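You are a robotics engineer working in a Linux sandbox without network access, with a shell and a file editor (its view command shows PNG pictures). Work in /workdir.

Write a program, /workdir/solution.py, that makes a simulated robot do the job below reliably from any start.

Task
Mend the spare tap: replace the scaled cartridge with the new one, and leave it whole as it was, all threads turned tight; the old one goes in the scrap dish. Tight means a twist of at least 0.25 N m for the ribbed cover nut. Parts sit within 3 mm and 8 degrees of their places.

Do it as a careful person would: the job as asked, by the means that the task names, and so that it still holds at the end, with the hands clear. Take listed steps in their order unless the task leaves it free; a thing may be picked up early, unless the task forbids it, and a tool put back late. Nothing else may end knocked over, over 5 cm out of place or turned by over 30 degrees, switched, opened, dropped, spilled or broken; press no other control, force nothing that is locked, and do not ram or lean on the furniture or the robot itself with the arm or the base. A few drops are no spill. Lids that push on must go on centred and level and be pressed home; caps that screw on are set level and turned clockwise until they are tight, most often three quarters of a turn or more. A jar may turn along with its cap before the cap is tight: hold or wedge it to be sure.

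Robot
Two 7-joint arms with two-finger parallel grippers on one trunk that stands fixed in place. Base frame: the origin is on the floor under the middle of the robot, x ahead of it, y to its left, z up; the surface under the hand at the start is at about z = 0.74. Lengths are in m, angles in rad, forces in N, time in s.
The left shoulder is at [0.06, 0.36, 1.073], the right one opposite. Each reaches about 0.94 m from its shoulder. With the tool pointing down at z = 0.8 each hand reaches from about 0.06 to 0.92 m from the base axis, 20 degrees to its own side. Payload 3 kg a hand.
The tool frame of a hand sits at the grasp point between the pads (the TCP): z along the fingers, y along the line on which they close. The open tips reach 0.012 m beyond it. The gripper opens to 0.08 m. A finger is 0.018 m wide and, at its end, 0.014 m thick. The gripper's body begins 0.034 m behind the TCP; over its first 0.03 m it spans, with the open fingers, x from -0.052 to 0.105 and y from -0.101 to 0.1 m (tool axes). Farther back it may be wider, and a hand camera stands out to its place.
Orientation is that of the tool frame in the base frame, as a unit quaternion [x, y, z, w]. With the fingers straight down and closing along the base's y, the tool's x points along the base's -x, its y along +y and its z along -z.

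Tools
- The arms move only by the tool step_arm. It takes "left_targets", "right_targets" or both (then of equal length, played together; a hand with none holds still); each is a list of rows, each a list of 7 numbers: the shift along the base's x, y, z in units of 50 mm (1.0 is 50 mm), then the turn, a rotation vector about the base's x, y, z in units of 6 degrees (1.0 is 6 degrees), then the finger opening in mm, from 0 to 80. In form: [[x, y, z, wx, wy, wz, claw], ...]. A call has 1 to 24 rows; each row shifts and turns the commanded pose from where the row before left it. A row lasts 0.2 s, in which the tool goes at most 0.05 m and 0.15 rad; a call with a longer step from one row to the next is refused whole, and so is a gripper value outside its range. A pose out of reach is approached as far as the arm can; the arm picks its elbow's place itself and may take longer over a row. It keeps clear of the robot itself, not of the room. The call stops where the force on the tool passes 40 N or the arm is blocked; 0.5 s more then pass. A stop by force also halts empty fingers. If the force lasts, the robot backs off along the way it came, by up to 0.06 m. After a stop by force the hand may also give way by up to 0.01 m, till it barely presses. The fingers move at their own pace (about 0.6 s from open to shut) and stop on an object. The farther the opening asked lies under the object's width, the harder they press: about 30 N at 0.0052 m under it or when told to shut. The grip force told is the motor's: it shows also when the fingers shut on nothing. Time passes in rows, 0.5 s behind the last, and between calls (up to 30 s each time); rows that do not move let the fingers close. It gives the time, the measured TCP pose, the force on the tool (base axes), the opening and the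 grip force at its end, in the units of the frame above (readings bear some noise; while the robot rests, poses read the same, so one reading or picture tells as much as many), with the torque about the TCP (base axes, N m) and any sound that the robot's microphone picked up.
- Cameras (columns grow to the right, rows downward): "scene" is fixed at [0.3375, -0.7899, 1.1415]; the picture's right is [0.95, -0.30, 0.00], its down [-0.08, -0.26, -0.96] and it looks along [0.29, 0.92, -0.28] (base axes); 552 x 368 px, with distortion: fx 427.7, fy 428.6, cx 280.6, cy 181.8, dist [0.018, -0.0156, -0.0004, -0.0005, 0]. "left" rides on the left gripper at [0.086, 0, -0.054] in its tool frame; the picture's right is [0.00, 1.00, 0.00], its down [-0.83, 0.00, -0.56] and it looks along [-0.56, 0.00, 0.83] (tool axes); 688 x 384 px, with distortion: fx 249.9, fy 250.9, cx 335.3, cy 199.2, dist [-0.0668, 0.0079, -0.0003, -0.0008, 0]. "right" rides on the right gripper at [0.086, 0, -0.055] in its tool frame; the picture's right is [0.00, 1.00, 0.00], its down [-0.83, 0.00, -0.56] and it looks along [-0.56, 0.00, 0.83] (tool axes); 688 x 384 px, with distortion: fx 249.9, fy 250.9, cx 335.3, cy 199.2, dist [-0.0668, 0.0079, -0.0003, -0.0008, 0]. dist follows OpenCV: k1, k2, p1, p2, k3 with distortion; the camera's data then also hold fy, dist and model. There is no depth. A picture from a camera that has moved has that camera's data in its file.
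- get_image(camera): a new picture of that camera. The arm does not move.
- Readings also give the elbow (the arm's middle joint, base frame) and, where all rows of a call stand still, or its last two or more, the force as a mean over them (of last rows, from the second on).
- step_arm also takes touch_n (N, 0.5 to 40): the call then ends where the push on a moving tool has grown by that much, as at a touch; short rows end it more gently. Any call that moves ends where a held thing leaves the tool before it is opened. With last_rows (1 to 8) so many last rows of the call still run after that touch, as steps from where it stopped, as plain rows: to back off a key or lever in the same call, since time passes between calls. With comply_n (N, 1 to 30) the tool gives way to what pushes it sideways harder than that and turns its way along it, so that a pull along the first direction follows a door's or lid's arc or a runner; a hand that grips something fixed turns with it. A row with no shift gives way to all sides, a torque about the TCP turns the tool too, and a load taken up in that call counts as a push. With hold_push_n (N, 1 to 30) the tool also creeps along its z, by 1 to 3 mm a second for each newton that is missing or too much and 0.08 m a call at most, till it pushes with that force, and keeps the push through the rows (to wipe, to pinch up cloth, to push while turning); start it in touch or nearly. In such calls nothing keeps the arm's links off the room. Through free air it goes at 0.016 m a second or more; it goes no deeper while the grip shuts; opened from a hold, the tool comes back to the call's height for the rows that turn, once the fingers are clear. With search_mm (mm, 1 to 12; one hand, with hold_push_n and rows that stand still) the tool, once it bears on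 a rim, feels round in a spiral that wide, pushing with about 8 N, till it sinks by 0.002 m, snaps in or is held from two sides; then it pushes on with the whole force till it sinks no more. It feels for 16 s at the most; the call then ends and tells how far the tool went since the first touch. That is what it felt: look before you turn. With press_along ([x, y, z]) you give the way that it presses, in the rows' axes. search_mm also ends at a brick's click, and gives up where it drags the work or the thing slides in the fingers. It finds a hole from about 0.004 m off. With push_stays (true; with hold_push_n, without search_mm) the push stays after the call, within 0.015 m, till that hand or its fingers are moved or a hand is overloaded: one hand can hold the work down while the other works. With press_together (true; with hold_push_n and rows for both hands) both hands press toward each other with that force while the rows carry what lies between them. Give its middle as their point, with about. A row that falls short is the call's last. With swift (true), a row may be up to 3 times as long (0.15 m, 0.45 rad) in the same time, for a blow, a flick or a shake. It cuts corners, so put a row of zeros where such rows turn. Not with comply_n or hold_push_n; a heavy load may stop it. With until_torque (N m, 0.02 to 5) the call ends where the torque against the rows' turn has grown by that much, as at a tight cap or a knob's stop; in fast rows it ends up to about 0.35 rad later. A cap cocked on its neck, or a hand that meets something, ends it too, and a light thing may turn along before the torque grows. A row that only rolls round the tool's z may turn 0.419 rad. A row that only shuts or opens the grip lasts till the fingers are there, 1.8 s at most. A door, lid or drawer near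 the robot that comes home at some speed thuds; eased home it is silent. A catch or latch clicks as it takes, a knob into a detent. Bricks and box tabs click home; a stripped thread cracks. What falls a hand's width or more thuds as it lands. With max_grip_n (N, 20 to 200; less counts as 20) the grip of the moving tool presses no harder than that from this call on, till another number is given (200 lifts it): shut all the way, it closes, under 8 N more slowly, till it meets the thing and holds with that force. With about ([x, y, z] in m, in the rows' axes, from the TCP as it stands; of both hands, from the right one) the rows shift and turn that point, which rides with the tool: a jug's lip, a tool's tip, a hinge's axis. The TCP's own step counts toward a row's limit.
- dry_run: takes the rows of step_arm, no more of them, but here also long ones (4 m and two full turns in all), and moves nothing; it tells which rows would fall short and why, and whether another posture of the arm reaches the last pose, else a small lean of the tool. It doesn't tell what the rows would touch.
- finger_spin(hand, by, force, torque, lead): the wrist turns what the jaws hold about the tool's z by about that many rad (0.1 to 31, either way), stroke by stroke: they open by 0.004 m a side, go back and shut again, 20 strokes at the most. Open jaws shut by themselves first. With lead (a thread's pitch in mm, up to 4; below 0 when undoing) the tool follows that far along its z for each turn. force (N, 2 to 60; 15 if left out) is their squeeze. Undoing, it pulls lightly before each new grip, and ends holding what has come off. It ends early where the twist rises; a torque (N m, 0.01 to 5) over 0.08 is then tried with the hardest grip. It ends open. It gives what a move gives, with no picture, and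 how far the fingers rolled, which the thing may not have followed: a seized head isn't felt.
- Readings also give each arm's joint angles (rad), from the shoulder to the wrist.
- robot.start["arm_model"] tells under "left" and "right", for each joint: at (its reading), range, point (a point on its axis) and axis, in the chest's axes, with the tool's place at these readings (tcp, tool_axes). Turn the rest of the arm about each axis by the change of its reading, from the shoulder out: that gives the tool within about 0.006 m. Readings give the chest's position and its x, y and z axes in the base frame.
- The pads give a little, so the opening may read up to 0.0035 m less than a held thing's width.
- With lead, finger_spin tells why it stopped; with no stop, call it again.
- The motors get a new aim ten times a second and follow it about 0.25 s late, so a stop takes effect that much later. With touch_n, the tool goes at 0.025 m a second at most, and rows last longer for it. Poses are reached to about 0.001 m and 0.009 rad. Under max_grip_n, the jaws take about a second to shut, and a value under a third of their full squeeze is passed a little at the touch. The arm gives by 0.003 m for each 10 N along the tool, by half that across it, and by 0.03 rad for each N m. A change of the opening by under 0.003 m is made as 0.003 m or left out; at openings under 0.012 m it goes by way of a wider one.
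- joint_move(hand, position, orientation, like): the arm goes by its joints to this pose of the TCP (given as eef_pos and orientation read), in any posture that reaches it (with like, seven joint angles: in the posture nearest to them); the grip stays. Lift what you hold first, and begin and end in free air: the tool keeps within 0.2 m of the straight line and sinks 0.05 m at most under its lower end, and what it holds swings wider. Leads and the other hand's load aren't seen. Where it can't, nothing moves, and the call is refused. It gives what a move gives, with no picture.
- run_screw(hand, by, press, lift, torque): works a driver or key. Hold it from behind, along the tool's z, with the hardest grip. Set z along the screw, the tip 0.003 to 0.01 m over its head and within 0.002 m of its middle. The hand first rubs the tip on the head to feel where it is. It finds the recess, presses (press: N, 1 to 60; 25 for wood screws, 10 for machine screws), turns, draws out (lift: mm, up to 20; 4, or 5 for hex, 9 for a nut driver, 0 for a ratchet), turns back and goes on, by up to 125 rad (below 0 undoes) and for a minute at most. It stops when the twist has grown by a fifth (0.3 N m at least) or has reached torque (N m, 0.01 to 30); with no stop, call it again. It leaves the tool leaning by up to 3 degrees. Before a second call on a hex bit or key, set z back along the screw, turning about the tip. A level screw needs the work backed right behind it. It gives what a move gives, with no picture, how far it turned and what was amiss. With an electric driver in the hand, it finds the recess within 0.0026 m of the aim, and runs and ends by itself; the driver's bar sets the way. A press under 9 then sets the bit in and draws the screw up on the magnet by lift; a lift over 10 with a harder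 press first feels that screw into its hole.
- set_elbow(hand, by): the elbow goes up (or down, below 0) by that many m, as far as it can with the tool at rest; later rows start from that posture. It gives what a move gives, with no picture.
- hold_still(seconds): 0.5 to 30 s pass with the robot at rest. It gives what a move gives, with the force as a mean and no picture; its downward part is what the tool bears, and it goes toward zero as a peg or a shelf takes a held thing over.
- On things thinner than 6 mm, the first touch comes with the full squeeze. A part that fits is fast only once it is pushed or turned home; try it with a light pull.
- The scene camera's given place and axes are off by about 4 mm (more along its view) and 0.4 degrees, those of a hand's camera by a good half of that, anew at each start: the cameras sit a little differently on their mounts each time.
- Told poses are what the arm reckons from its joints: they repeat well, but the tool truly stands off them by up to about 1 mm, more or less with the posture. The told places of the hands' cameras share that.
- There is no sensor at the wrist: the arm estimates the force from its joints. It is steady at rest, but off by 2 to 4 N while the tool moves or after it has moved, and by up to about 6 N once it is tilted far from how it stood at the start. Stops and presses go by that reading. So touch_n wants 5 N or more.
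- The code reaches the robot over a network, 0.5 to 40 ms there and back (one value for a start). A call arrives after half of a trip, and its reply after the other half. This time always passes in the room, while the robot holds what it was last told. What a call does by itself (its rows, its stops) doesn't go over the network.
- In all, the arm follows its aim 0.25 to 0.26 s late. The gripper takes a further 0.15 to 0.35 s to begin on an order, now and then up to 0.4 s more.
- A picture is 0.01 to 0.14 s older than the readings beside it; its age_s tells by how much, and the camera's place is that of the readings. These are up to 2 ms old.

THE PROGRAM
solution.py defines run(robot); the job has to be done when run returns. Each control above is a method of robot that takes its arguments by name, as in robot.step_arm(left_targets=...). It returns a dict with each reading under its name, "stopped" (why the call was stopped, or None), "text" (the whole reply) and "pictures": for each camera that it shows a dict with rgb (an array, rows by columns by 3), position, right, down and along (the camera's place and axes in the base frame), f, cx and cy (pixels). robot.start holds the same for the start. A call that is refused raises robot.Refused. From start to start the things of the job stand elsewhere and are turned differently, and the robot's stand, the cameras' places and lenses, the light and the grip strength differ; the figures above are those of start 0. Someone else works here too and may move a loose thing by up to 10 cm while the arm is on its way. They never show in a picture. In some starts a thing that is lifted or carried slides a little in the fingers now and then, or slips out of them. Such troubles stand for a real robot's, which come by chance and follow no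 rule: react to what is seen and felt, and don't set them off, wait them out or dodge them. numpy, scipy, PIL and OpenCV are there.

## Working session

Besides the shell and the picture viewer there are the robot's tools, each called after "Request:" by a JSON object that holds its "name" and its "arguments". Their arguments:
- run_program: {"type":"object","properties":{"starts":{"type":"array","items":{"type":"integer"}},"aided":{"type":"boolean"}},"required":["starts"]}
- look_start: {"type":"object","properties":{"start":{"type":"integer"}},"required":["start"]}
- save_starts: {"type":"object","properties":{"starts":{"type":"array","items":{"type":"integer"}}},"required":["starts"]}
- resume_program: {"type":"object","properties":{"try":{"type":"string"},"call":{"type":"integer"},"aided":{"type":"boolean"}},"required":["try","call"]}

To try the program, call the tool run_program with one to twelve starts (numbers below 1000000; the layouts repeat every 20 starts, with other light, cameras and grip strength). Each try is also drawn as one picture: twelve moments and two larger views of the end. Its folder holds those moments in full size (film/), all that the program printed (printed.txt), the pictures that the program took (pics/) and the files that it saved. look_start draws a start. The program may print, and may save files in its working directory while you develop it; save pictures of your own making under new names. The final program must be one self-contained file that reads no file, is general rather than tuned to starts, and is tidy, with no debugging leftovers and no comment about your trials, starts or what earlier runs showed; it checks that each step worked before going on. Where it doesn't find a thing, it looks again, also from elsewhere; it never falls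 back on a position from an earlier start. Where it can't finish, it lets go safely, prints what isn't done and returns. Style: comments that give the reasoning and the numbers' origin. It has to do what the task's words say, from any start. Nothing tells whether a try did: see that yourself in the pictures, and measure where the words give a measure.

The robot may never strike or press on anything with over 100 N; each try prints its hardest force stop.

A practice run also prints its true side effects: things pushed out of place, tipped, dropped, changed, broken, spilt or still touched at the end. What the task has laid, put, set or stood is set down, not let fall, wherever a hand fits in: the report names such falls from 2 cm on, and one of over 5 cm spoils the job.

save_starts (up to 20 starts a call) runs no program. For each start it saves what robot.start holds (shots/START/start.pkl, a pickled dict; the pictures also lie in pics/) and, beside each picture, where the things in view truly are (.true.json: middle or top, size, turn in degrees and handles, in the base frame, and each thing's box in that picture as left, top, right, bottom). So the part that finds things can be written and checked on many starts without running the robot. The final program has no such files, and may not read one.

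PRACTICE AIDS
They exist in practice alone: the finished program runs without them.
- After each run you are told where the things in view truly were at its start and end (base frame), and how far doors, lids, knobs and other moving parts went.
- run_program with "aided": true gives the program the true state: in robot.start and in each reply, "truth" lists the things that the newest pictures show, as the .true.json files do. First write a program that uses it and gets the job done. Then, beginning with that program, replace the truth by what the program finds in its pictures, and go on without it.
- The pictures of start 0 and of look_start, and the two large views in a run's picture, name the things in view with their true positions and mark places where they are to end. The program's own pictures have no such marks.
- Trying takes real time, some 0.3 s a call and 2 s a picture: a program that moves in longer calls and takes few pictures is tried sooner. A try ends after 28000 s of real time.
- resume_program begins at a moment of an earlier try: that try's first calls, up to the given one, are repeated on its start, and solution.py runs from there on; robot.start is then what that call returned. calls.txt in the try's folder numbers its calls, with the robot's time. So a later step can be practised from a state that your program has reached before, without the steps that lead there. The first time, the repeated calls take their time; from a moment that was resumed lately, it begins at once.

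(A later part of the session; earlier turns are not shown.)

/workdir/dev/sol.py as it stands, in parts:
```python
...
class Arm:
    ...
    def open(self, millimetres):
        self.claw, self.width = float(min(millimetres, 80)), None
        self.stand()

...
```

View /workdir/runs/059_start272/film.png

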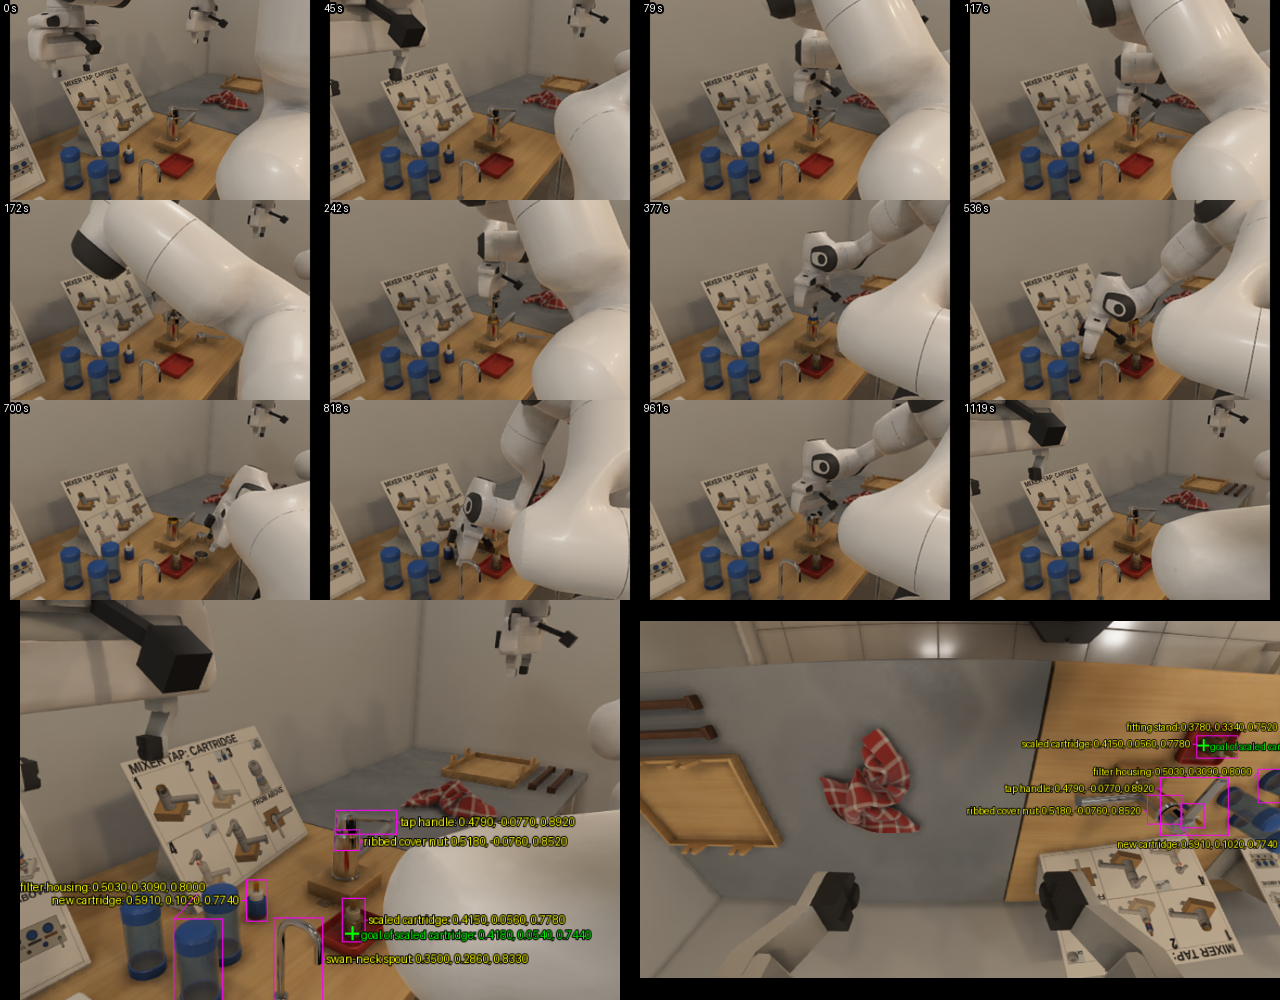

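```bash
cd /workdir; cat src/e_arm.py; cat src/a_head.py; ls runs/059_start272/pics | wc -l; head -c 1500 runs/059_start272/calls.txt
```

```text
# ---------------------------------------------------------------- an arm

class Slipped(Exception):
    """The part has left the fingers."""


class Blocked(Exception):
    """The hand met something or didn't get where it was sent."""


class Missing(Exception):
    """A part is nowhere to be seen."""


def stance(point, yaw, tilt=0.0):
    """A hand pose as five numbers: the TCP, the heading, and the lean about the closing line (above 0: camera up).
    The heading isn't wrapped, so it also tells how far the wrist is wound."""
    return np.array([*point, yaw, tilt], float)


def tool(where):
    return Pose(rot('z', where[3]) @ rot('y', where[4]) @ DOWN, where[:3])


def as_stance(pose, near):
    """The stance of a tool pose, with the heading that is nearest to near."""
    yaw = near + wrap(heading(pose.axes[:, 1]) - 90 - near)
    lean = rot('z', -yaw) @ pose.axes @ DOWN
    return stance(pose.origin, yaw, np.degrees(np.arctan2(lean[0, 2], lean[2, 2])))


def raised(where, by):
    return where + (0, 0, by, 0, 0)


def drawn_back(where, by):
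    return where - (*(by * tool(where).axes[:, 2]), 0, 0)


def legs(start, waypoints):
    """The straight pieces of a way, without those that lead nowhere."""
    pairs = list(zip([start, *waypoints], waypoints))
    return [(a, b) for a, b in pairs if abs(b - a).max() > 1e-6] or pairs[-1:]


def between(start, goal, step, turn):
    """Stances from after start up to goal, at most step metres and turn degrees apart."""
    change = goal - start
    count = int(np.ceil(max(np.linalg.norm(change[:3]) / step, np.hypot(*change[3:]) / turn, 1e-6)))
    return [start + change * (k + 1) / count for k in range(count)]


class Arm:
    """One arm. Both share the newest readings."""

    def __init__(self, robot, name, readings):
        self.robot, self.name, self.readings = robot, name, readings
        self.side = 1 if name == 'left' else -1
        self.shoulder = np.array([0.06, 0.36 * self.side, 1.073])
        self.camera = Camera()
        self.claw = min(self.opening * 1000, 80)  # the opening asked for, in mm
        self.width = None                         # the opening on the part that is held
        self.aim = self.pose                      # the pose last commanded
        self.heard = ''
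        self.posture = list(self.reading('joint angles'))
        self.cramped = False                      # a move has fallen short without meeting anything

    def reading(self, name):
        return self.readings[f'{self.name}_{name}']

    @property
    def pose(self):
        return Pose(Rotation.from_quat(self.reading('orientation')).as_matrix(), self.reading('eef_pos'))

    @property
    def opening(self):
        return self.reading('opening')

    @property
    def height(self):
        return self.reading('eef_pos')[2]

    @property
    def here(self):
        """The present stance. The wrist's two rolling joints tell which full turn the heading is in."""
        joints = self.reading('joint angles')
        wrist = self.side * np.degrees(joints[6] + joints[4] * np.cos(joints[5]))
        return as_stance(self.pose, heading(self.pose.origin - self.shoulder) + wrist)

    def short_of(self, where):
        return np.linalg.norm(self.pose.origin - where[:3])

    def easy_yaw(self, point):
        """The heading at which the last joint is in the middle of its range (-209 to 119 degrees)."""
        return heading(point[:3] - self.shoulder) - 45 * self.side

    def stance_for(self, pose):
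        return as_stance(pose, self.easy_yaw(pose.origin))

    def strain(self, where):
        """Below 1 where the arm should reach this stance; the lower, the easier. By the arm's model the last joint
        turns 164 degrees either way, and the wrist, 0.207 m behind the TCP, gets 0.23 to 0.8 m from the shoulder."""
        span = np.linalg.norm(drawn_back(where, 0.207)[:3] - self.shoulder)
        return max(abs(where[3] - self.easy_yaw(where)) / 150, (span - 0.5) / 0.3, (0.5 - span) / 0.27)

    def forearm(self, where):
        """Three points on the lower part of the forearm's axis. By the arm's model that ends 0.088 m beside the
        tool's axis, on the shoulder's side; with the elbow up it points about 0.25 m above the shoulder."""
        axis, wrist = tool(where).axes[:, 2], drawn_back(where, 0.207)[:3]
        inward = np.cross(axis, np.cross(at(self.shoulder - wrist, 0), axis))
        end = wrist + 0.088 * inward / np.linalg.norm(inward)
        way = self.shoulder + 0.25 * UP - end
        return end + np.outer((0, 0.06, 0.12), way / np.linalg.norm(way))

    def rows(self, start, stances):
        """Rows for step_arm, in its units of 50 mm and 6 degrees."""
        rows = []
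        for pose in map(tool, stances):
            turn = Rotation.from_matrix(pose.axes @ start.axes.T).as_rotvec(degrees=True)
            rows.append([float(x) for x in (*(pose.origin - start.origin) / 0.05, *turn / 6, self.claw)])
            start = pose
        return rows

    def manages(self, waypoints):
        """Whether a dry run gets through this way, in steps so long that a way there and back fits into 24 rows."""
        rows = self.rows(self.pose, [s for a, b in legs(self.here, waypoints) for s in between(a, b, 0.3, 40)])
        try:
            return 'fall short' not in self.robot.dry_run(**{f'{self.name}_targets': rows})['text']
        except self.robot.Refused:
            return False

    def note(self, reply):
        """Takes in a reply. Fingers that have closed by more than the pads give (3.5 mm) have lost their part."""
        self.readings.update(reply)
        self.heard += ''.join(line for line in reply['text'].split('\n') if line.startswith('heard'))
        if self.width and self.opening < self.width - 0.004:
            self.width = None
            raise Slipped()
        return reply

    def play(self, rows, **options):
        """Runs rows, 24 a call; tells why they were stopped, or None."""
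        for first in range(0, len(rows), 24):
            reply = self.note(self.robot.step_arm(**{f'{self.name}_targets': rows[first:first + 24]}, **options))
            if reply['stopped'] or 'hold_push_n' in options:
                self.aim = self.pose
                return reply['stopped']
        return None

    def move(self, *waypoints, step=0.04, pressing=False, **options):
        """Goes through waypoints, 7.5 degrees a row at most (8.6 are allowed), and waits a row at each corner so as
        not to cut it. In free air the way starts from the measured pose, so errors don't add up; while pressing it
        starts from the last aim, so the push is kept."""
        start = self.aim if pressing else self.pose
        stances = [s for a, b in legs(as_stance(start, self.here[3]), waypoints)
                   for s in between(a, b, step, 7.5) + [b]]
        self.aim = tool(waypoints[-1])
        first, *rest = self.rows(start, stances[:-1])
        # A hand that has fallen short may be rolled out of every stance; the first row is split to make that good.
        count = int(np.linalg.norm(first[3:6]) * 6 / 8.5) + 1
        return self.play([[x / count for x in first[:6]] + [self.claw]] * count + rest, **options)

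    def go(self, *waypoints, **options):
        """A move that must arrive. One that starts from a push falls short by the arm's give and is made good."""
        stopped = self.move(*waypoints, **options)
        if not stopped and self.short_of(waypoints[-1]) > 0.004:
            stopped = self.move(waypoints[-1], **options)
        if stopped or self.short_of(waypoints[-1]) > 0.01:
            self.cramped = not stopped
            raise Blocked()

    def settle(self, where, **options):
        """Goes there and trims what the arm is off, to half a millimetre: the fits leave 1.5 mm of play."""
        self.go(where, **options)
        for _ in range(3):
            off = self.here - where
            if np.linalg.norm(off[:3]) < 0.0005 and np.hypot(*off[3:]) < 0.5:
                break
            self.go(where)

    def lower(self, where, push=6.0):
        """Goes towards where at 1 cm a second, so that the lag of 0.25 s adds only 5 N to a touch; tells whether
        there was one. The push is just above the error of the force's estimate, which may pass for a touch in free
        air; so a touch counts only if the next try gets no farther."""
        left = np.inf
        while self.move(where, step=0.002, touch_n=push):
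            if self.short_of(where) > left - 0.0005:
                return True
            left = self.short_of(where)
        return False

    def stand(self, count=1, **options):
        return self.play([[0.0] * 6 + [self.claw]] * count, **options)

    def turn(self, degrees, **options):
        """Turns about the vertical, 2 degrees a row, and waits for the arm to follow."""
        count = int(np.ceil(abs(degrees) / 2))
        self.aim = Pose(rot('z', degrees) @ self.aim.axes, self.aim.origin)
        self.play([[0.0] * 5 + [degrees / count / 6, self.claw]] * count + [[0.0] * 6 + [self.claw]] * 3, **options)

    def unwind(self):
        """Rises clear of everything and goes by the joints into the posture that the arm began with."""
        here, self.cramped = self.here, False
        self.move(raised(here, PARKED - here[2]))
        goal = tool(stance(at(here, PARKED), self.easy_yaw(here)))
        self.note(self.robot.joint_move(hand=self.name, position=goal.origin.tolist(), like=self.posture,
                                        orientation=Rotation.from_matrix(goal.axes).as_quat().tolist()))

    def follow(self, way, step):
        """Goes the way that this function plans from the present stance, unwinding first if the joints call for it.
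        An elbow that has sunk from its usual 1.35 m while the hand is low is raised, to keep the forearm steep."""
        if self.cramped or not self.manages(way()):
            self.unwind()
        self.go(*way(), step=step)
        if self.height < RIM and self.reading('elbow')[2] < 1.2:
            self.note(self.robot.set_elbow(hand=self.name, by=0.15))

    def open(self, millimetres):
        self.claw, self.width = float(min(millimetres, 80)), None
        self.stand()

    def grip(self, width):
        """Shuts the fingers; tells whether they hold something of this width (the pads give up to 3.5 mm, and a
        rib or a key adds 3)."""
        self.claw = 0.0
        self.stand()
        self.width = self.opening if -0.004 < self.opening - width < 0.005 else None
        return self.width is not None

    def look(self):
        reply = self.note(self.robot.get_image(camera=self.name))
        return View(reply['pictures'][self.name], self.camera, self.pose, self.opening)
"""Mends the spare tap: handle off, cover nut off, scaled cartridge into the dish, new one in, nut tight, handle on.

The hand cameras map the bench and find each loose part by fitting its shape to the colours that they see. Touch
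gives what pictures can't: the tap's axis, how deep a part sits, and the nut's twist. Every step ends with a check
and is repeated until that holds; a part that has been moved or has slipped is looked for and set upright again.

Lengths are in metres and angles in degrees unless a comment says otherwise. Figures of the robot are those of its
description. The parts' sizes are measured on the parts themselves; where they stand is always found anew.
"""
import copy
import functools
import itertools

import cv2
import numpy as np
from scipy import ndimage
from scipy.optimize import least_squares
from scipy.spatial import cKDTree
from scipy.spatial.transform import Rotation

TABLE = 0.740                             # the bench's top
UP = np.array([0.0, 0.0, 1.0])
DOWN = np.diag([-1.0, 1.0, -1.0])         # the tool's axes with the fingers down and closing along y
CAMERA = np.array([0.086, 0.0, -0.054])   # a hand's camera in its tool frame
TIPS = 0.012                              # the fingertips beyond the TCP
OVERHEAD = 1.06                           # TCP height at which the fingertips clear the leaflets, 27 cm tall, by 4 cm
PARKED = 1.15                             # the same with 9 cm more, for a held part and the sag of a joint move
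SAFE = 0.008                              # a gap that covers the error of the map (half a cell) and of the arm

RIM = TABLE + 0.115                       # the top of the tap's body
DOTS_Z = TABLE + 0.1636                   # the red and the blue dot on the handle, either side of the tap's axis
DOT_GAP = 0.008
PITCH = 0.002                             # of the cover nut's thread
THREAD = 3 * PITCH                        # the nut's travel from loose to tight


# ---------------------------------------------------------------- geometry

def rot(axis, degrees):
    """Rotation matrix (or a stack of them) about x, y or z."""
    angle = np.radians(np.asarray(degrees, float))
    vector = angle[..., None] * np.eye(3)['xyz'.index(axis)]
    return Rotation.from_rotvec(vector).as_matrix()


def heading(vector):
    return float(np.degrees(np.arctan2(vector[1], vector[0])))


def flat(degrees):
    """Level unit vector with this heading."""
    return np.array([np.cos(np.radians(degrees)), np.sin(np.radians(degrees)), 0.0])


def wrap(degrees):
    return (degrees + 180) % 360 - 180


def at(point, z):
    """The point above or below this one at height z."""
    return np.array([point[0], point[1], z])


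def apart(points, point):
    """Distance as seen from above."""
    return np.linalg.norm(points[..., :2] - point[:2], axis=-1)


def ramp(value, low, high):
    return np.clip((value - low) / (high - low), 0, 1)


def level_grid(centre, reach, step):
    ticks = np.arange(-reach, reach + step / 2, step)
    x, y = np.meshgrid(ticks, ticks, indexing='ij')
    return centre + np.dstack([x, y, 0 * x])


class Pose:
    """A frame; pose @ x carries points or another pose out of it. Model.rate fills in explains and agrees."""

    def __init__(self, axes, origin):
        self.axes, self.origin = np.array(axes, float), np.array(origin, float)
        self.explains = self.agrees = 0.0

    def __matmul__(self, other):
        if isinstance(other, Pose):
            return Pose(self.axes @ other.axes, self @ other.origin)
        return np.asarray(other) @ self.axes.T + self.origin

    def inverse(self):
        return Pose(self.axes.T, -self.origin @ self.axes)

    def shifted(self, shift):
        return Pose(self.axes, self.origin + shift)

    @property
    def lean(self):
        return float(np.degrees(np.arccos(np.clip(self.axes[2, 2], -1, 1))))

    @property
    def upright(self):
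        """No part rests within 20 degrees of its foot except on it; the handle rests on its lever's tip at 25."""
        return self.lean < 20

    @property
    def yaw(self):
        return heading(self.axes[:, 0])
152
1 0.0 s dry_run
2 1.9 s step_arm
3 2.0 s dry_run
4 4.1 s step_arm
5 4.1 s dry_run
6 4.8 s step_arm
7 4.8 s dry_run
8 6.7 s step_arm
9 6.8 s get_image
10 6.8 s dry_run
11 8.9 s step_arm
12 8.9 s get_image
13 8.9 s dry_run
14 13.9 s step_arm
15 13.9 s get_image
16 13.9 s dry_run
17 16.8 s step_arm
18 16.8 s get_image
19 16.8 s dry_run
20 21.9 s step_arm
21 22.0 s dry_run
22 24.3 s step_arm
23 24.3 s get_image
24 24.3 s dry_run
25 26.2 s step_arm
26 26.2 s get_image
27 26.2 s dry_run
28 31.2 s step_arm
29 31.2 s get_image
30 31.2 s dry_run
31 34.1 s step_arm
32 34.1 s get_image
33 39.7 s dry_run
34 44.8 s step_arm
35 44.8 s dry_run
36 50.0 s step_arm
37 50.0 s get_image
38 50.0 s dry_run
39 52.1 s step_arm
40 52.1 s get_image
41 52.1 s dry_run
42 55.8 s step_arm
43 55.8 s get_image
44 55.9 s dry_run
45 59.6 s step_arm
46 59.6 s get_image
47 59.6 s dry_run
48 61.5 s step_arm
49 61.5 s get_image
50 62.0 s dry_run
51 62.0 s dry_run
52 65.1 s step_arm
53 65.1 s get_image
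54 65.3 s dry_run
55 65.3 s dry_run
56 67.4 s step_arm
57 67.4 s get_image
58 69.1 s dry_run
59 69.2 s dry_run
60 73.9 s step_arm
61 79.2 s step_arm
62 81.9 s step_arm
63 82.6 s step_arm
64 83.3 s step_arm
65 84.1 s step_arm
66 85.7 s step_arm
67 87.2 s step_arm
68 89.3 s dry_run
69 89.3 s dry_run
70 92.8 s step_arm
71 96.9 s step_arm
72 98.1 s step_arm
73 99.2 s step_arm
74 100.7 s step_arm
75 100.7 s dry_run
76 102.7 s step_arm
77 103.4 s step_arm
78 108.9 s step_arm
79 110.2 s step_arm
80 111.1 s step_arm
81 111.
```

```bash
cd /workdir; python3 -c "
from PIL import Image
import glob
fs=sorted(glob.glob('runs/059_start272/film/*.png'))[5:11]
ims=[Image.open(f) for f in fs]
w,h=ims[0].size
print(w,h)
o=Image.new('RGB',(w*3,h*2))
for k,i in enumerate(ims): o.paste(i,((k%3)*w,(k//3)*h))
o.save('v/a.png')
"; grep get_image runs/059_start272/calls.txt | awk '{printf "%s:%s ", $1,$2}'; echo; ls runs/059_start272/pics | grep png | tr '\n' ' '
```

```text
640 400
9:6.8 12:8.9 15:13.9 18:16.8 23:24.3 26:26.2 29:31.2 32:34.1 37:50.0 40:52.1 43:55.8 46:59.6 49:61.5 53:65.1 57:67.4 160:256.4 164:258.7 192:301.0 196:303.1 200:305.7 204:307.8 208:310.5 212:313.5 216:319.4 233:347.8 237:350.0 241:352.2 274:408.2 278:410.3 282:418.4 312:464.2 316:466.5 321:482.6 325:488.0 329:490.2 335:507.3 340:514.8 344:516.9 348:530.4 357:546.4 361:548.5 365:561.5 384:597.3 388:600.1 392:607.9 396:611.8 400:614.7 404:621.6 426:657.0 430:659.6 434:666.8 438:668.8 442:675.6 446:677.7 452:701.8 474:742.1 478:744.5 482:756.1 503:792.4 507:794.7 512:808.9 534:851.0 538:853.4 542:865.3 635:1039.8 639:1042.0 644:1049.6 676:1098.7 680:1102.4 684:1105.6 688:1107.9 692:1110.6 696:1112.9 
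000_left.png 000_right.png 000_scene.png 010_left.png 013_left.png 017_left.png 020_left.png 026_right.png 029_right.png 033_right.png 036_right.png 044_left.png 047_left.png 051_left.png 054_left.png 058_left.png 062_left.png 067_left.png 191_left.png 195_left.png 226_left.png 230_left.png 234_left.png 238_left.png 242_left.png 246_left.png 251_left.png 269_left.png 273_left.png 277_left.png 313_left.png 317_left.png 321_left.png 353_left.png 357_left.png 363_left.png 367_left.png 371_left.png 378_left.png 383_left.png 387_left.png 391_left.png 401_left.png 405_left.png 409_left.png 430_left.png 434_left.png 438_left.png 442_left.png 446_left.png 450_left.png 473_left.png 477_left.png 482_left.png 486_left.png 490_left.png 494_left.png 501_left.png 524_left.png 528_left.png 532_left.png 554_left.png 558_left.png 563_left.png 586_left.png 590_left.png 595_left.png 691_left.png 695_left.png 700_left.png 733_left.png 737_left.png 741_left.png 745_left.png 749_left.png 753_left.png 
```

View /workdir/v/a.png

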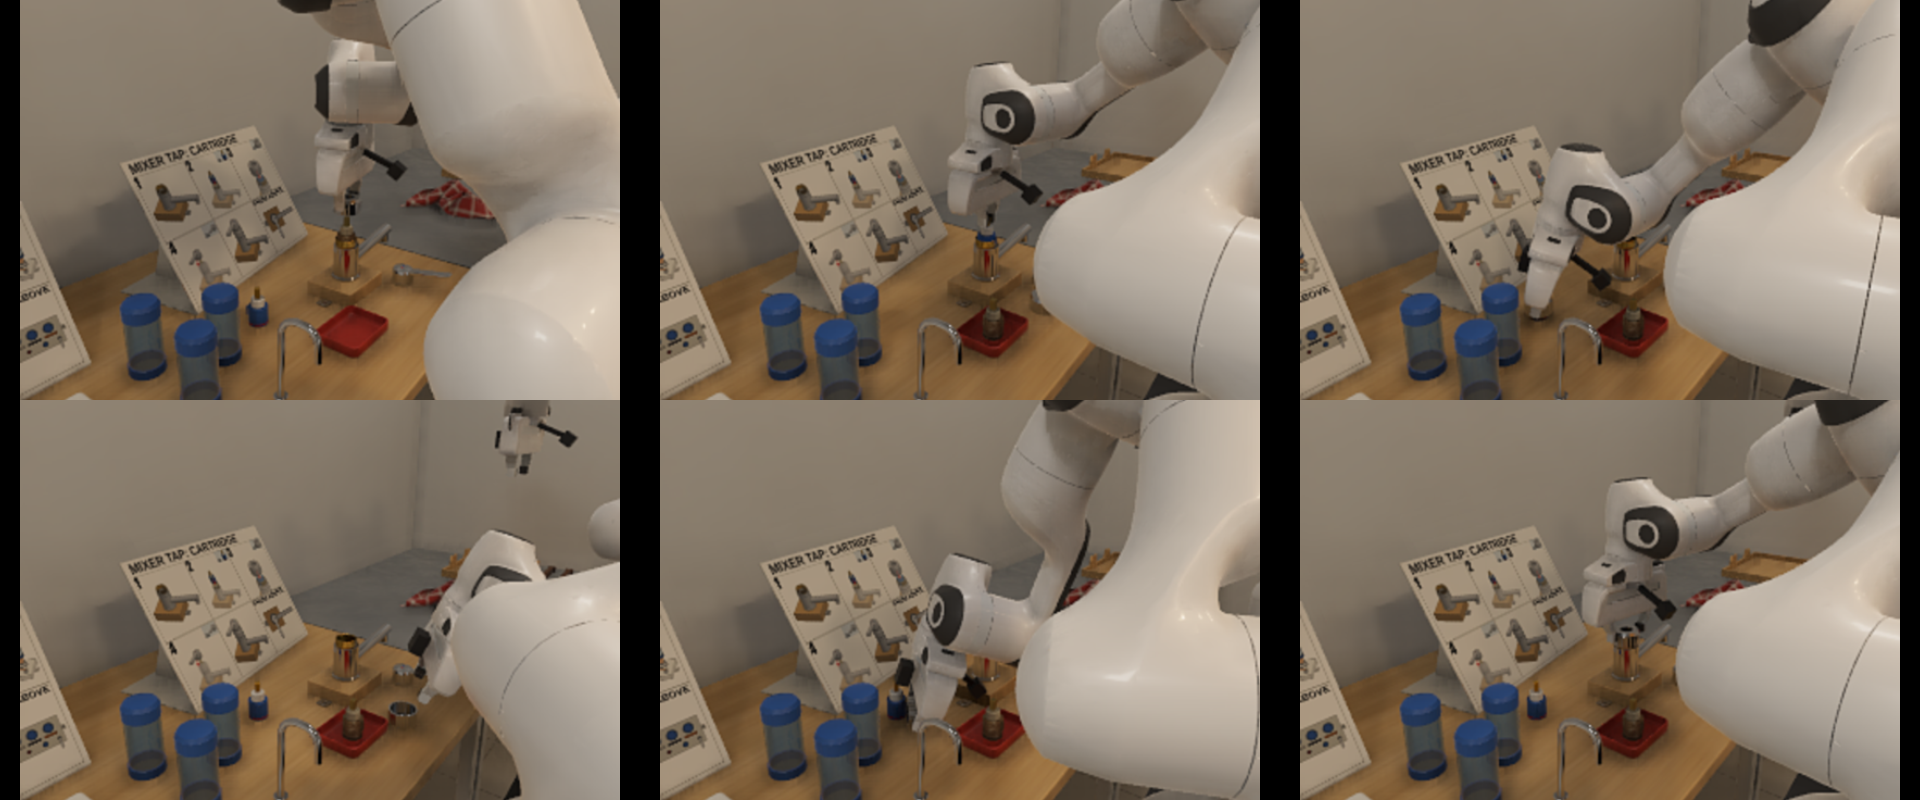

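```bash
cd /workdir; python3 -c "
from PIL import Image, ImageDraw
ns=[313,317,321,353,357,363,367,371,378,383,387,391,401,405,409,430]
ims=[Image.open(f'runs/059_start272/pics/{n}_left.png').convert('RGB') for n in ns]
w,h=516,288
o=Image.new('RGB',(w*4,h*4))
for k,i in enumerate(ims):
    i=i.resize((w,h)); ImageDraw.Draw(i).text((5,5),str(ns[k]),fill=(255,255,0)); o.paste(i,((k%4)*w,(k//4)*h))
o.save('v/a.png')
"; sed -n 240,365p runs/059_start272/calls.txt | awk '{printf "%s:%s:%s ", $1,$2,substr($4,1,4)}'
```

```text
240:352.2:step 241:352.2:get_ 242:357.6:step 243:360.6:step 244:361.3:step 245:362.1:step 246:363.2:step 247:364.1:step 248:364.1:dry_ 249:369.4:step 250:370.4:step 251:371.1:step 252:371.8:step 253:372.5:step 254:376.7:step 255:378.0:step 256:379.6:step 257:381.1:step 258:382.6:step 259:385.3:step 260:386.8:step 261:388.3:step 262:390.6:step 263:392.2:step 264:393.5:step 265:393.5:dry_ 266:394.6:step 267:395.4:step 268:400.9:step 269:402.0:step 270:403.0:step 271:403.5:dry_ 272:403.5:dry_ 273:408.2:step 274:408.2:get_ 275:408.4:dry_ 276:408.4:dry_ 277:410.3:step 278:410.3:get_ 279:416.9:dry_ 280:416.9:dry_ 281:418.4:step 282:418.4:get_ 283:423.8:step 284:426.5:step 285:427.2:step 286:427.9:step 287:428.6:step 288:429.4:step 289:431.0:step 290:431.9:step 291:431.9:dry_ 292:437.3:step 293:438.8:step 294:439.5:step 295:440.2:step 296:440.9:step 297:441.8:step 298:447.2:step 299:447.9:step 300:449.6:step 301:451.3:dry_ 302:451.3:dry_ 303:455.2:step 304:455.9:step 305:457.1:step 306:458.3:step 307:459.4:step 308:460.6:step 309:461.0:dry_ 310:461.1:dry_ 311:464.2:step 312:464.2:get_ 313:464.4:dry_ 314:464.4:dry_ 315:466.4:step 316:466.5:get_ 317:475.4:dry_ 318:475.4:dry_ 319:480.1:step 320:482.6:set_ 321:482.6:get_ 322:483.0:dry_ 323:483.0:dry_ 324:488.0:step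 325:488.0:get_ 326:488.1:dry_ 327:488.2:dry_ 328:490.2:step 329:490.2:get_ 330:499.2:dry_ 331:499.3:dry_ 332:504.6:step 333:505.3:step 334:507.3:set_ 335:507.3:get_ 336:507.7:dry_ 337:507.8:dry_ 338:513.8:step 339:514.8:step 340:514.8:get_ 341:514.9:dry_ 342:514.9:dry_ 343:516.9:step 344:516.9:get_ 345:525.7:dry_ 346:525.7:dry_ 347:530.4:step 348:530.4:get_ 349:535.9:step 350:538.0:step 351:539.2:step 352:539.9:step 353:541.2:step 354:541.6:dry_ 355:541.6:dry_ 356:546.4:step 357:546.4:get_ 358:546.5:dry_ 359:546.6:dry_ 360:548.5:step 361:548.5:get_ 362:557.6:dry_ 363:557.6:dry_ 364:561.5:step 365:561.5:get_ 
```

View /workdir/v/a.png

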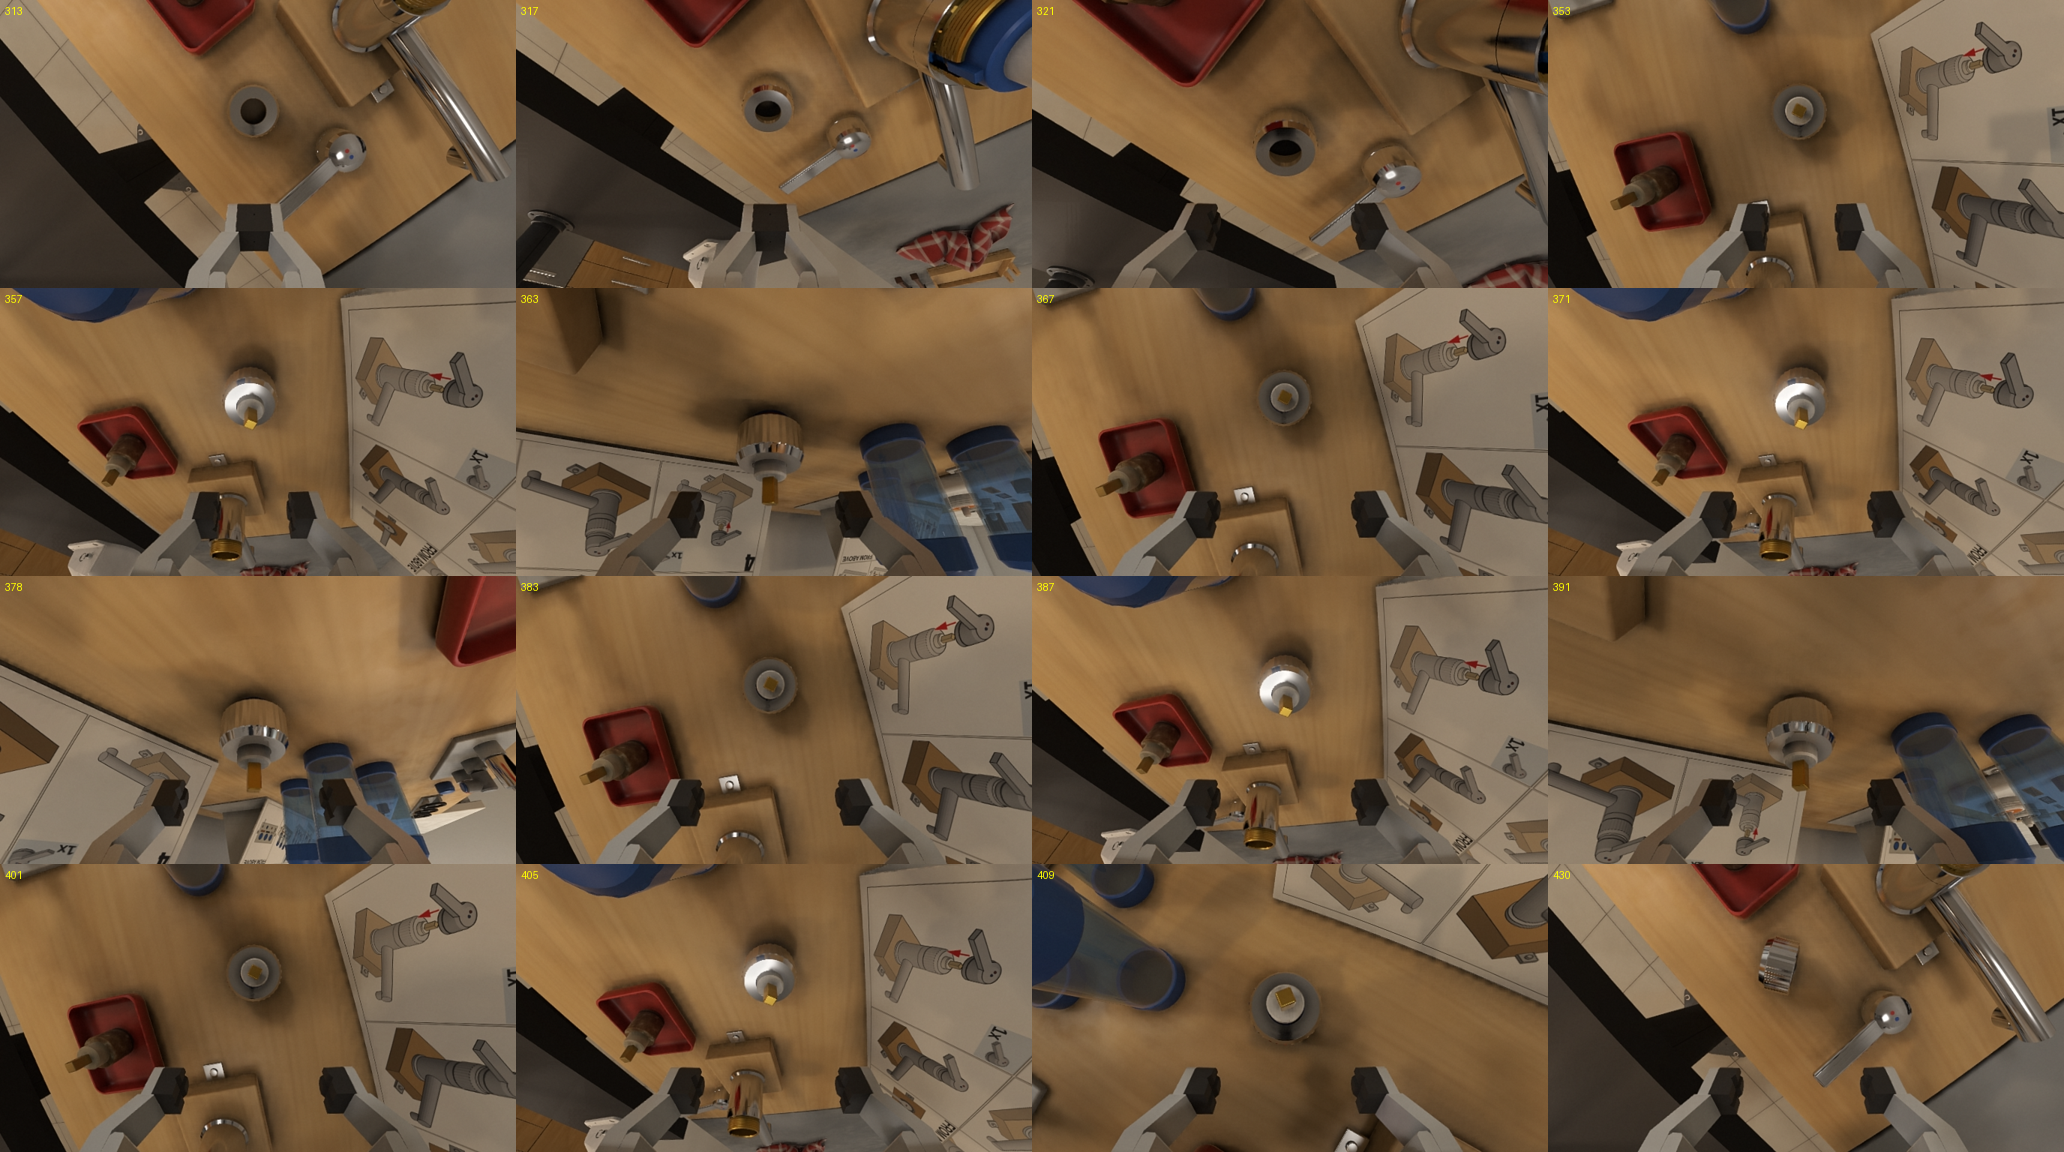

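```bash
cd /workdir; cp solution.py dev/final_5.py; cat > solution.py <<'EOF'
def run(robot):
    s = robot.start
    print(s['text'])
    r = robot.step_arm(left_targets=[[0, 0, 0, 0, 0, 0, 0]])
    print(r['text'])
    robot.get_image(camera='left')
EOF
for s in 270 271; do echo $s; grep -c . runs/059_start$s/calls.txt; cat runs/059_start$s/printed.txt;  grep get_image runs/059_start$s/calls.txt | awk '{printf "%s:%s ", $1,$2}'; echo; done
```

```text
270
501
The cover nut stands a twist of 0.69 N m.
The tap is mended.
9:6.9 12:8.6 15:13.6 18:15.7 23:23.2 26:26.1 29:32.0 32:34.1 38:49.8 41:51.6 44:55.3 47:59.0 50:61.2 54:64.8 58:68.9 62:72.8 66:77.1 70:82.0 74:84.4 78:87.1 82:90.1 91:97.3 94:99.5 97:104.1 100:105.9 105:112.6 108:114.7 111:119.8 114:122.0 118:133.6 121:135.5 124:139.0 127:142.8 130:145.1 134:149.0 138:152.7 142:156.4 147:163.1 152:171.2 156:176.2 161:184.4 165:187.6 274:392.4 278:394.4 303:435.4 307:438.3 311:441.6 315:444.5 319:447.3 323:449.4 327:453.6 349:490.9 353:494.6 357:504.1 453:681.1 457:683.0 461:687.7 494:737.0 498:740.8 
271
509
The cover nut stands a twist of 0.76 N m.
The tap is mended.
9:6.7 12:8.9 15:13.8 18:16.0 23:23.4 26:25.6 29:30.7 32:32.9 38:48.4 41:50.2 44:53.8 47:57.5 50:59.6 55:70.8 59:75.5 63:80.7 67:86.2 71:91.6 76:98.5 81:107.3 86:115.2 95:122.3 98:124.4 101:129.6 104:131.7 110:139.3 113:141.5 116:146.6 119:148.8 123:160.2 126:162.0 129:165.7 132:169.4 135:171.5 140:181.5 144:186.9 148:192.9 152:198.4 156:205.1 160:208.4 272:415.9 276:417.8 304:462.3 308:464.4 312:466.9 316:469.0 320:473.1 324:476.2 328:479.9 356:522.3 360:524.7 364:531.7 464:721.5 468:723.8 472:728.9 502:776.6 506:781.1 
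```

Request:
{"name": "resume_program", "arguments": {"try": "059_start272", "call": 298}}

```text
start 272: the program ran to its end; ended at 448 s after 2 calls; force stops 1, the hardest at 40 N; side effects: tap cartridge is still touched; picture: runs/060_start272/film.png
truly, at the start (base frame, m): new cartridge middle [0.576, 0.117, 0.774], turned 125.0 degrees; ribbed cover nut middle [0.518, -0.076, 0.852], turned -90.0 degrees; tap handle middle [0.479, -0.076, 0.892], turned -90.0 degrees; scrap dish top [0.418, 0.053, 0.744], turned -91.0 degrees; filter housing middle [0.623, 0.309, 0.8], turned 90.0 degrees; filter housing middle [0.553, 0.219, 0.8], turned 90.0 degrees; filter housing middle [0.503, 0.309, 0.8], turned 90.0 degrees; swan-neck spout middle [0.35, 0.286, 0.833], turned -90.0 degrees; fitting stand middle [0.378, 0.334, 0.752], turned -90.0 degrees; leaflet middle [0.797, 0.564, 0.873], turned -90.0 degrees; leaflet middle [0.805, -0.027, 0.873], turned -81.0 degrees
truly, at the end (base frame, m): new cartridge middle [0.516, -0.075, 0.86], turned -90.0 degrees; ribbed cover nut middle [0.518, -0.076, 0.858], turned -168.0 degrees; tap handle middle [0.4, -0.172, 0.763], turned -87.0 degrees; scaled cartridge middle [0.415, 0.055, 0.778], turned -86.0 degrees; scrap dish top [0.418, 0.053, 0.744], turned -91.0 degrees; scrap dish middle [0.418, 0.053, 0.751], turned 89.0 degrees; leaflet middle [0.805, -0.027, 0.873], turned -81.0 degrees; filter housing middle [0.553, 0.219, 0.8], turned 90.0 degrees; filter housing middle [0.503, 0.309, 0.8], turned 90.0 degrees; swan-neck spout middle [0.35, 0.286, 0.833], turned -90.0 degrees; filter housing middle [0.623, 0.309, 0.8], turned 90.0 degrees
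time_s: 447.2
left_eef_pos: [0.5186, -0.0758, 0.8848]
left_orientation: [-0.101, 0.995, 0.001, 0.001]
left_ft_force: [1.5, 2.4, 12.5]
left_torque: [0.15, 0.05, -0.01]
left_opening: 0.0406
left_grip_force: 0.1
left_joint angles: [-1.435, -0.908, 2.026, 1.829, 0.946, 1.056, 0.412]
left_elbow: [0.0959, 0.0809, 1.2391]
right_eef_pos: [0.3496, -0.5, 1.1496]
right_orientation: [0.001, 1.0, 0.002, -0.001]
right_ft_force: [-0.7, 0.7, -2.3]
right_torque: [-0.2, -0.13, -0.11]
right_opening: 0.0799
right_grip_force: 0.1
right_joint angles: [-0.749, -0.785, 0.229, 2.545, 0.166, 1.374, -0.618]
right_elbow: [-0.049, -0.2329, 1.353]
left joints allow a turn about the tool's z of: [4.363, -1.745]
chest position: [0.0001, 0.0, 1.0731]
chest axes: [[1.0, 0.0, 0.0002], [0.0, 1.0, 0.0], [-0.0002, 0.0, 1.0]]
stopped in row 24 (left hand): the force on the tool changed by as much as was asked; the commanded pose now lies on the row's line, as far along as the tool got
time_s: 447.9
left_eef_pos: [0.519, -0.0748, 0.885]
left_orientation: [-0.101, 0.995, -0.001, 0.0]
left_ft_force: [-1.1, -2.1, 3.0]
left_mean force: [-0.35, 1.93, 13.0]
left_torque: [0.08, -0.15, 0.03]
left_opening: 0.0223
left_grip_force: 40.2
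left_joint angles: [-1.431, -0.904, 2.025, 1.834, 0.949, 1.052, 0.407]
left_elbow: [0.0961, 0.0819, 1.2398]
right_eef_pos: [0.3498, -0.5001, 1.1495]
right_orientation: [0.001, 1.0, 0.002, -0.001]
right_ft_force: [-0.5, 0.7, -2.3]
right_mean force: [-0.67, 0.75, -2.16]
right_torque: [-0.23, -0.11, -0.16]
right_opening: 0.0799
right_grip_force: 0.0
right_joint angles: [-0.749, -0.785, 0.229, 2.545, 0.166, 1.374, -0.618]
right_elbow: [-0.049, -0.2329, 1.353]
left joints allow a turn about the tool's z of: [4.363, -1.745]
chest position: [0.0003, -0.0001, 1.0731]
chest axes: [[1.0, 0.0, 0.0], [0.0, 1.0, 0.0001], [0.0, -0.0001, 1.0]]
stops so far: 1, the hardest at 40 N
stopped in row 1 (left hand): the force on the tool passed its limit at 40 N (the readings are from after the stop); the commanded pose is now the measured one
```

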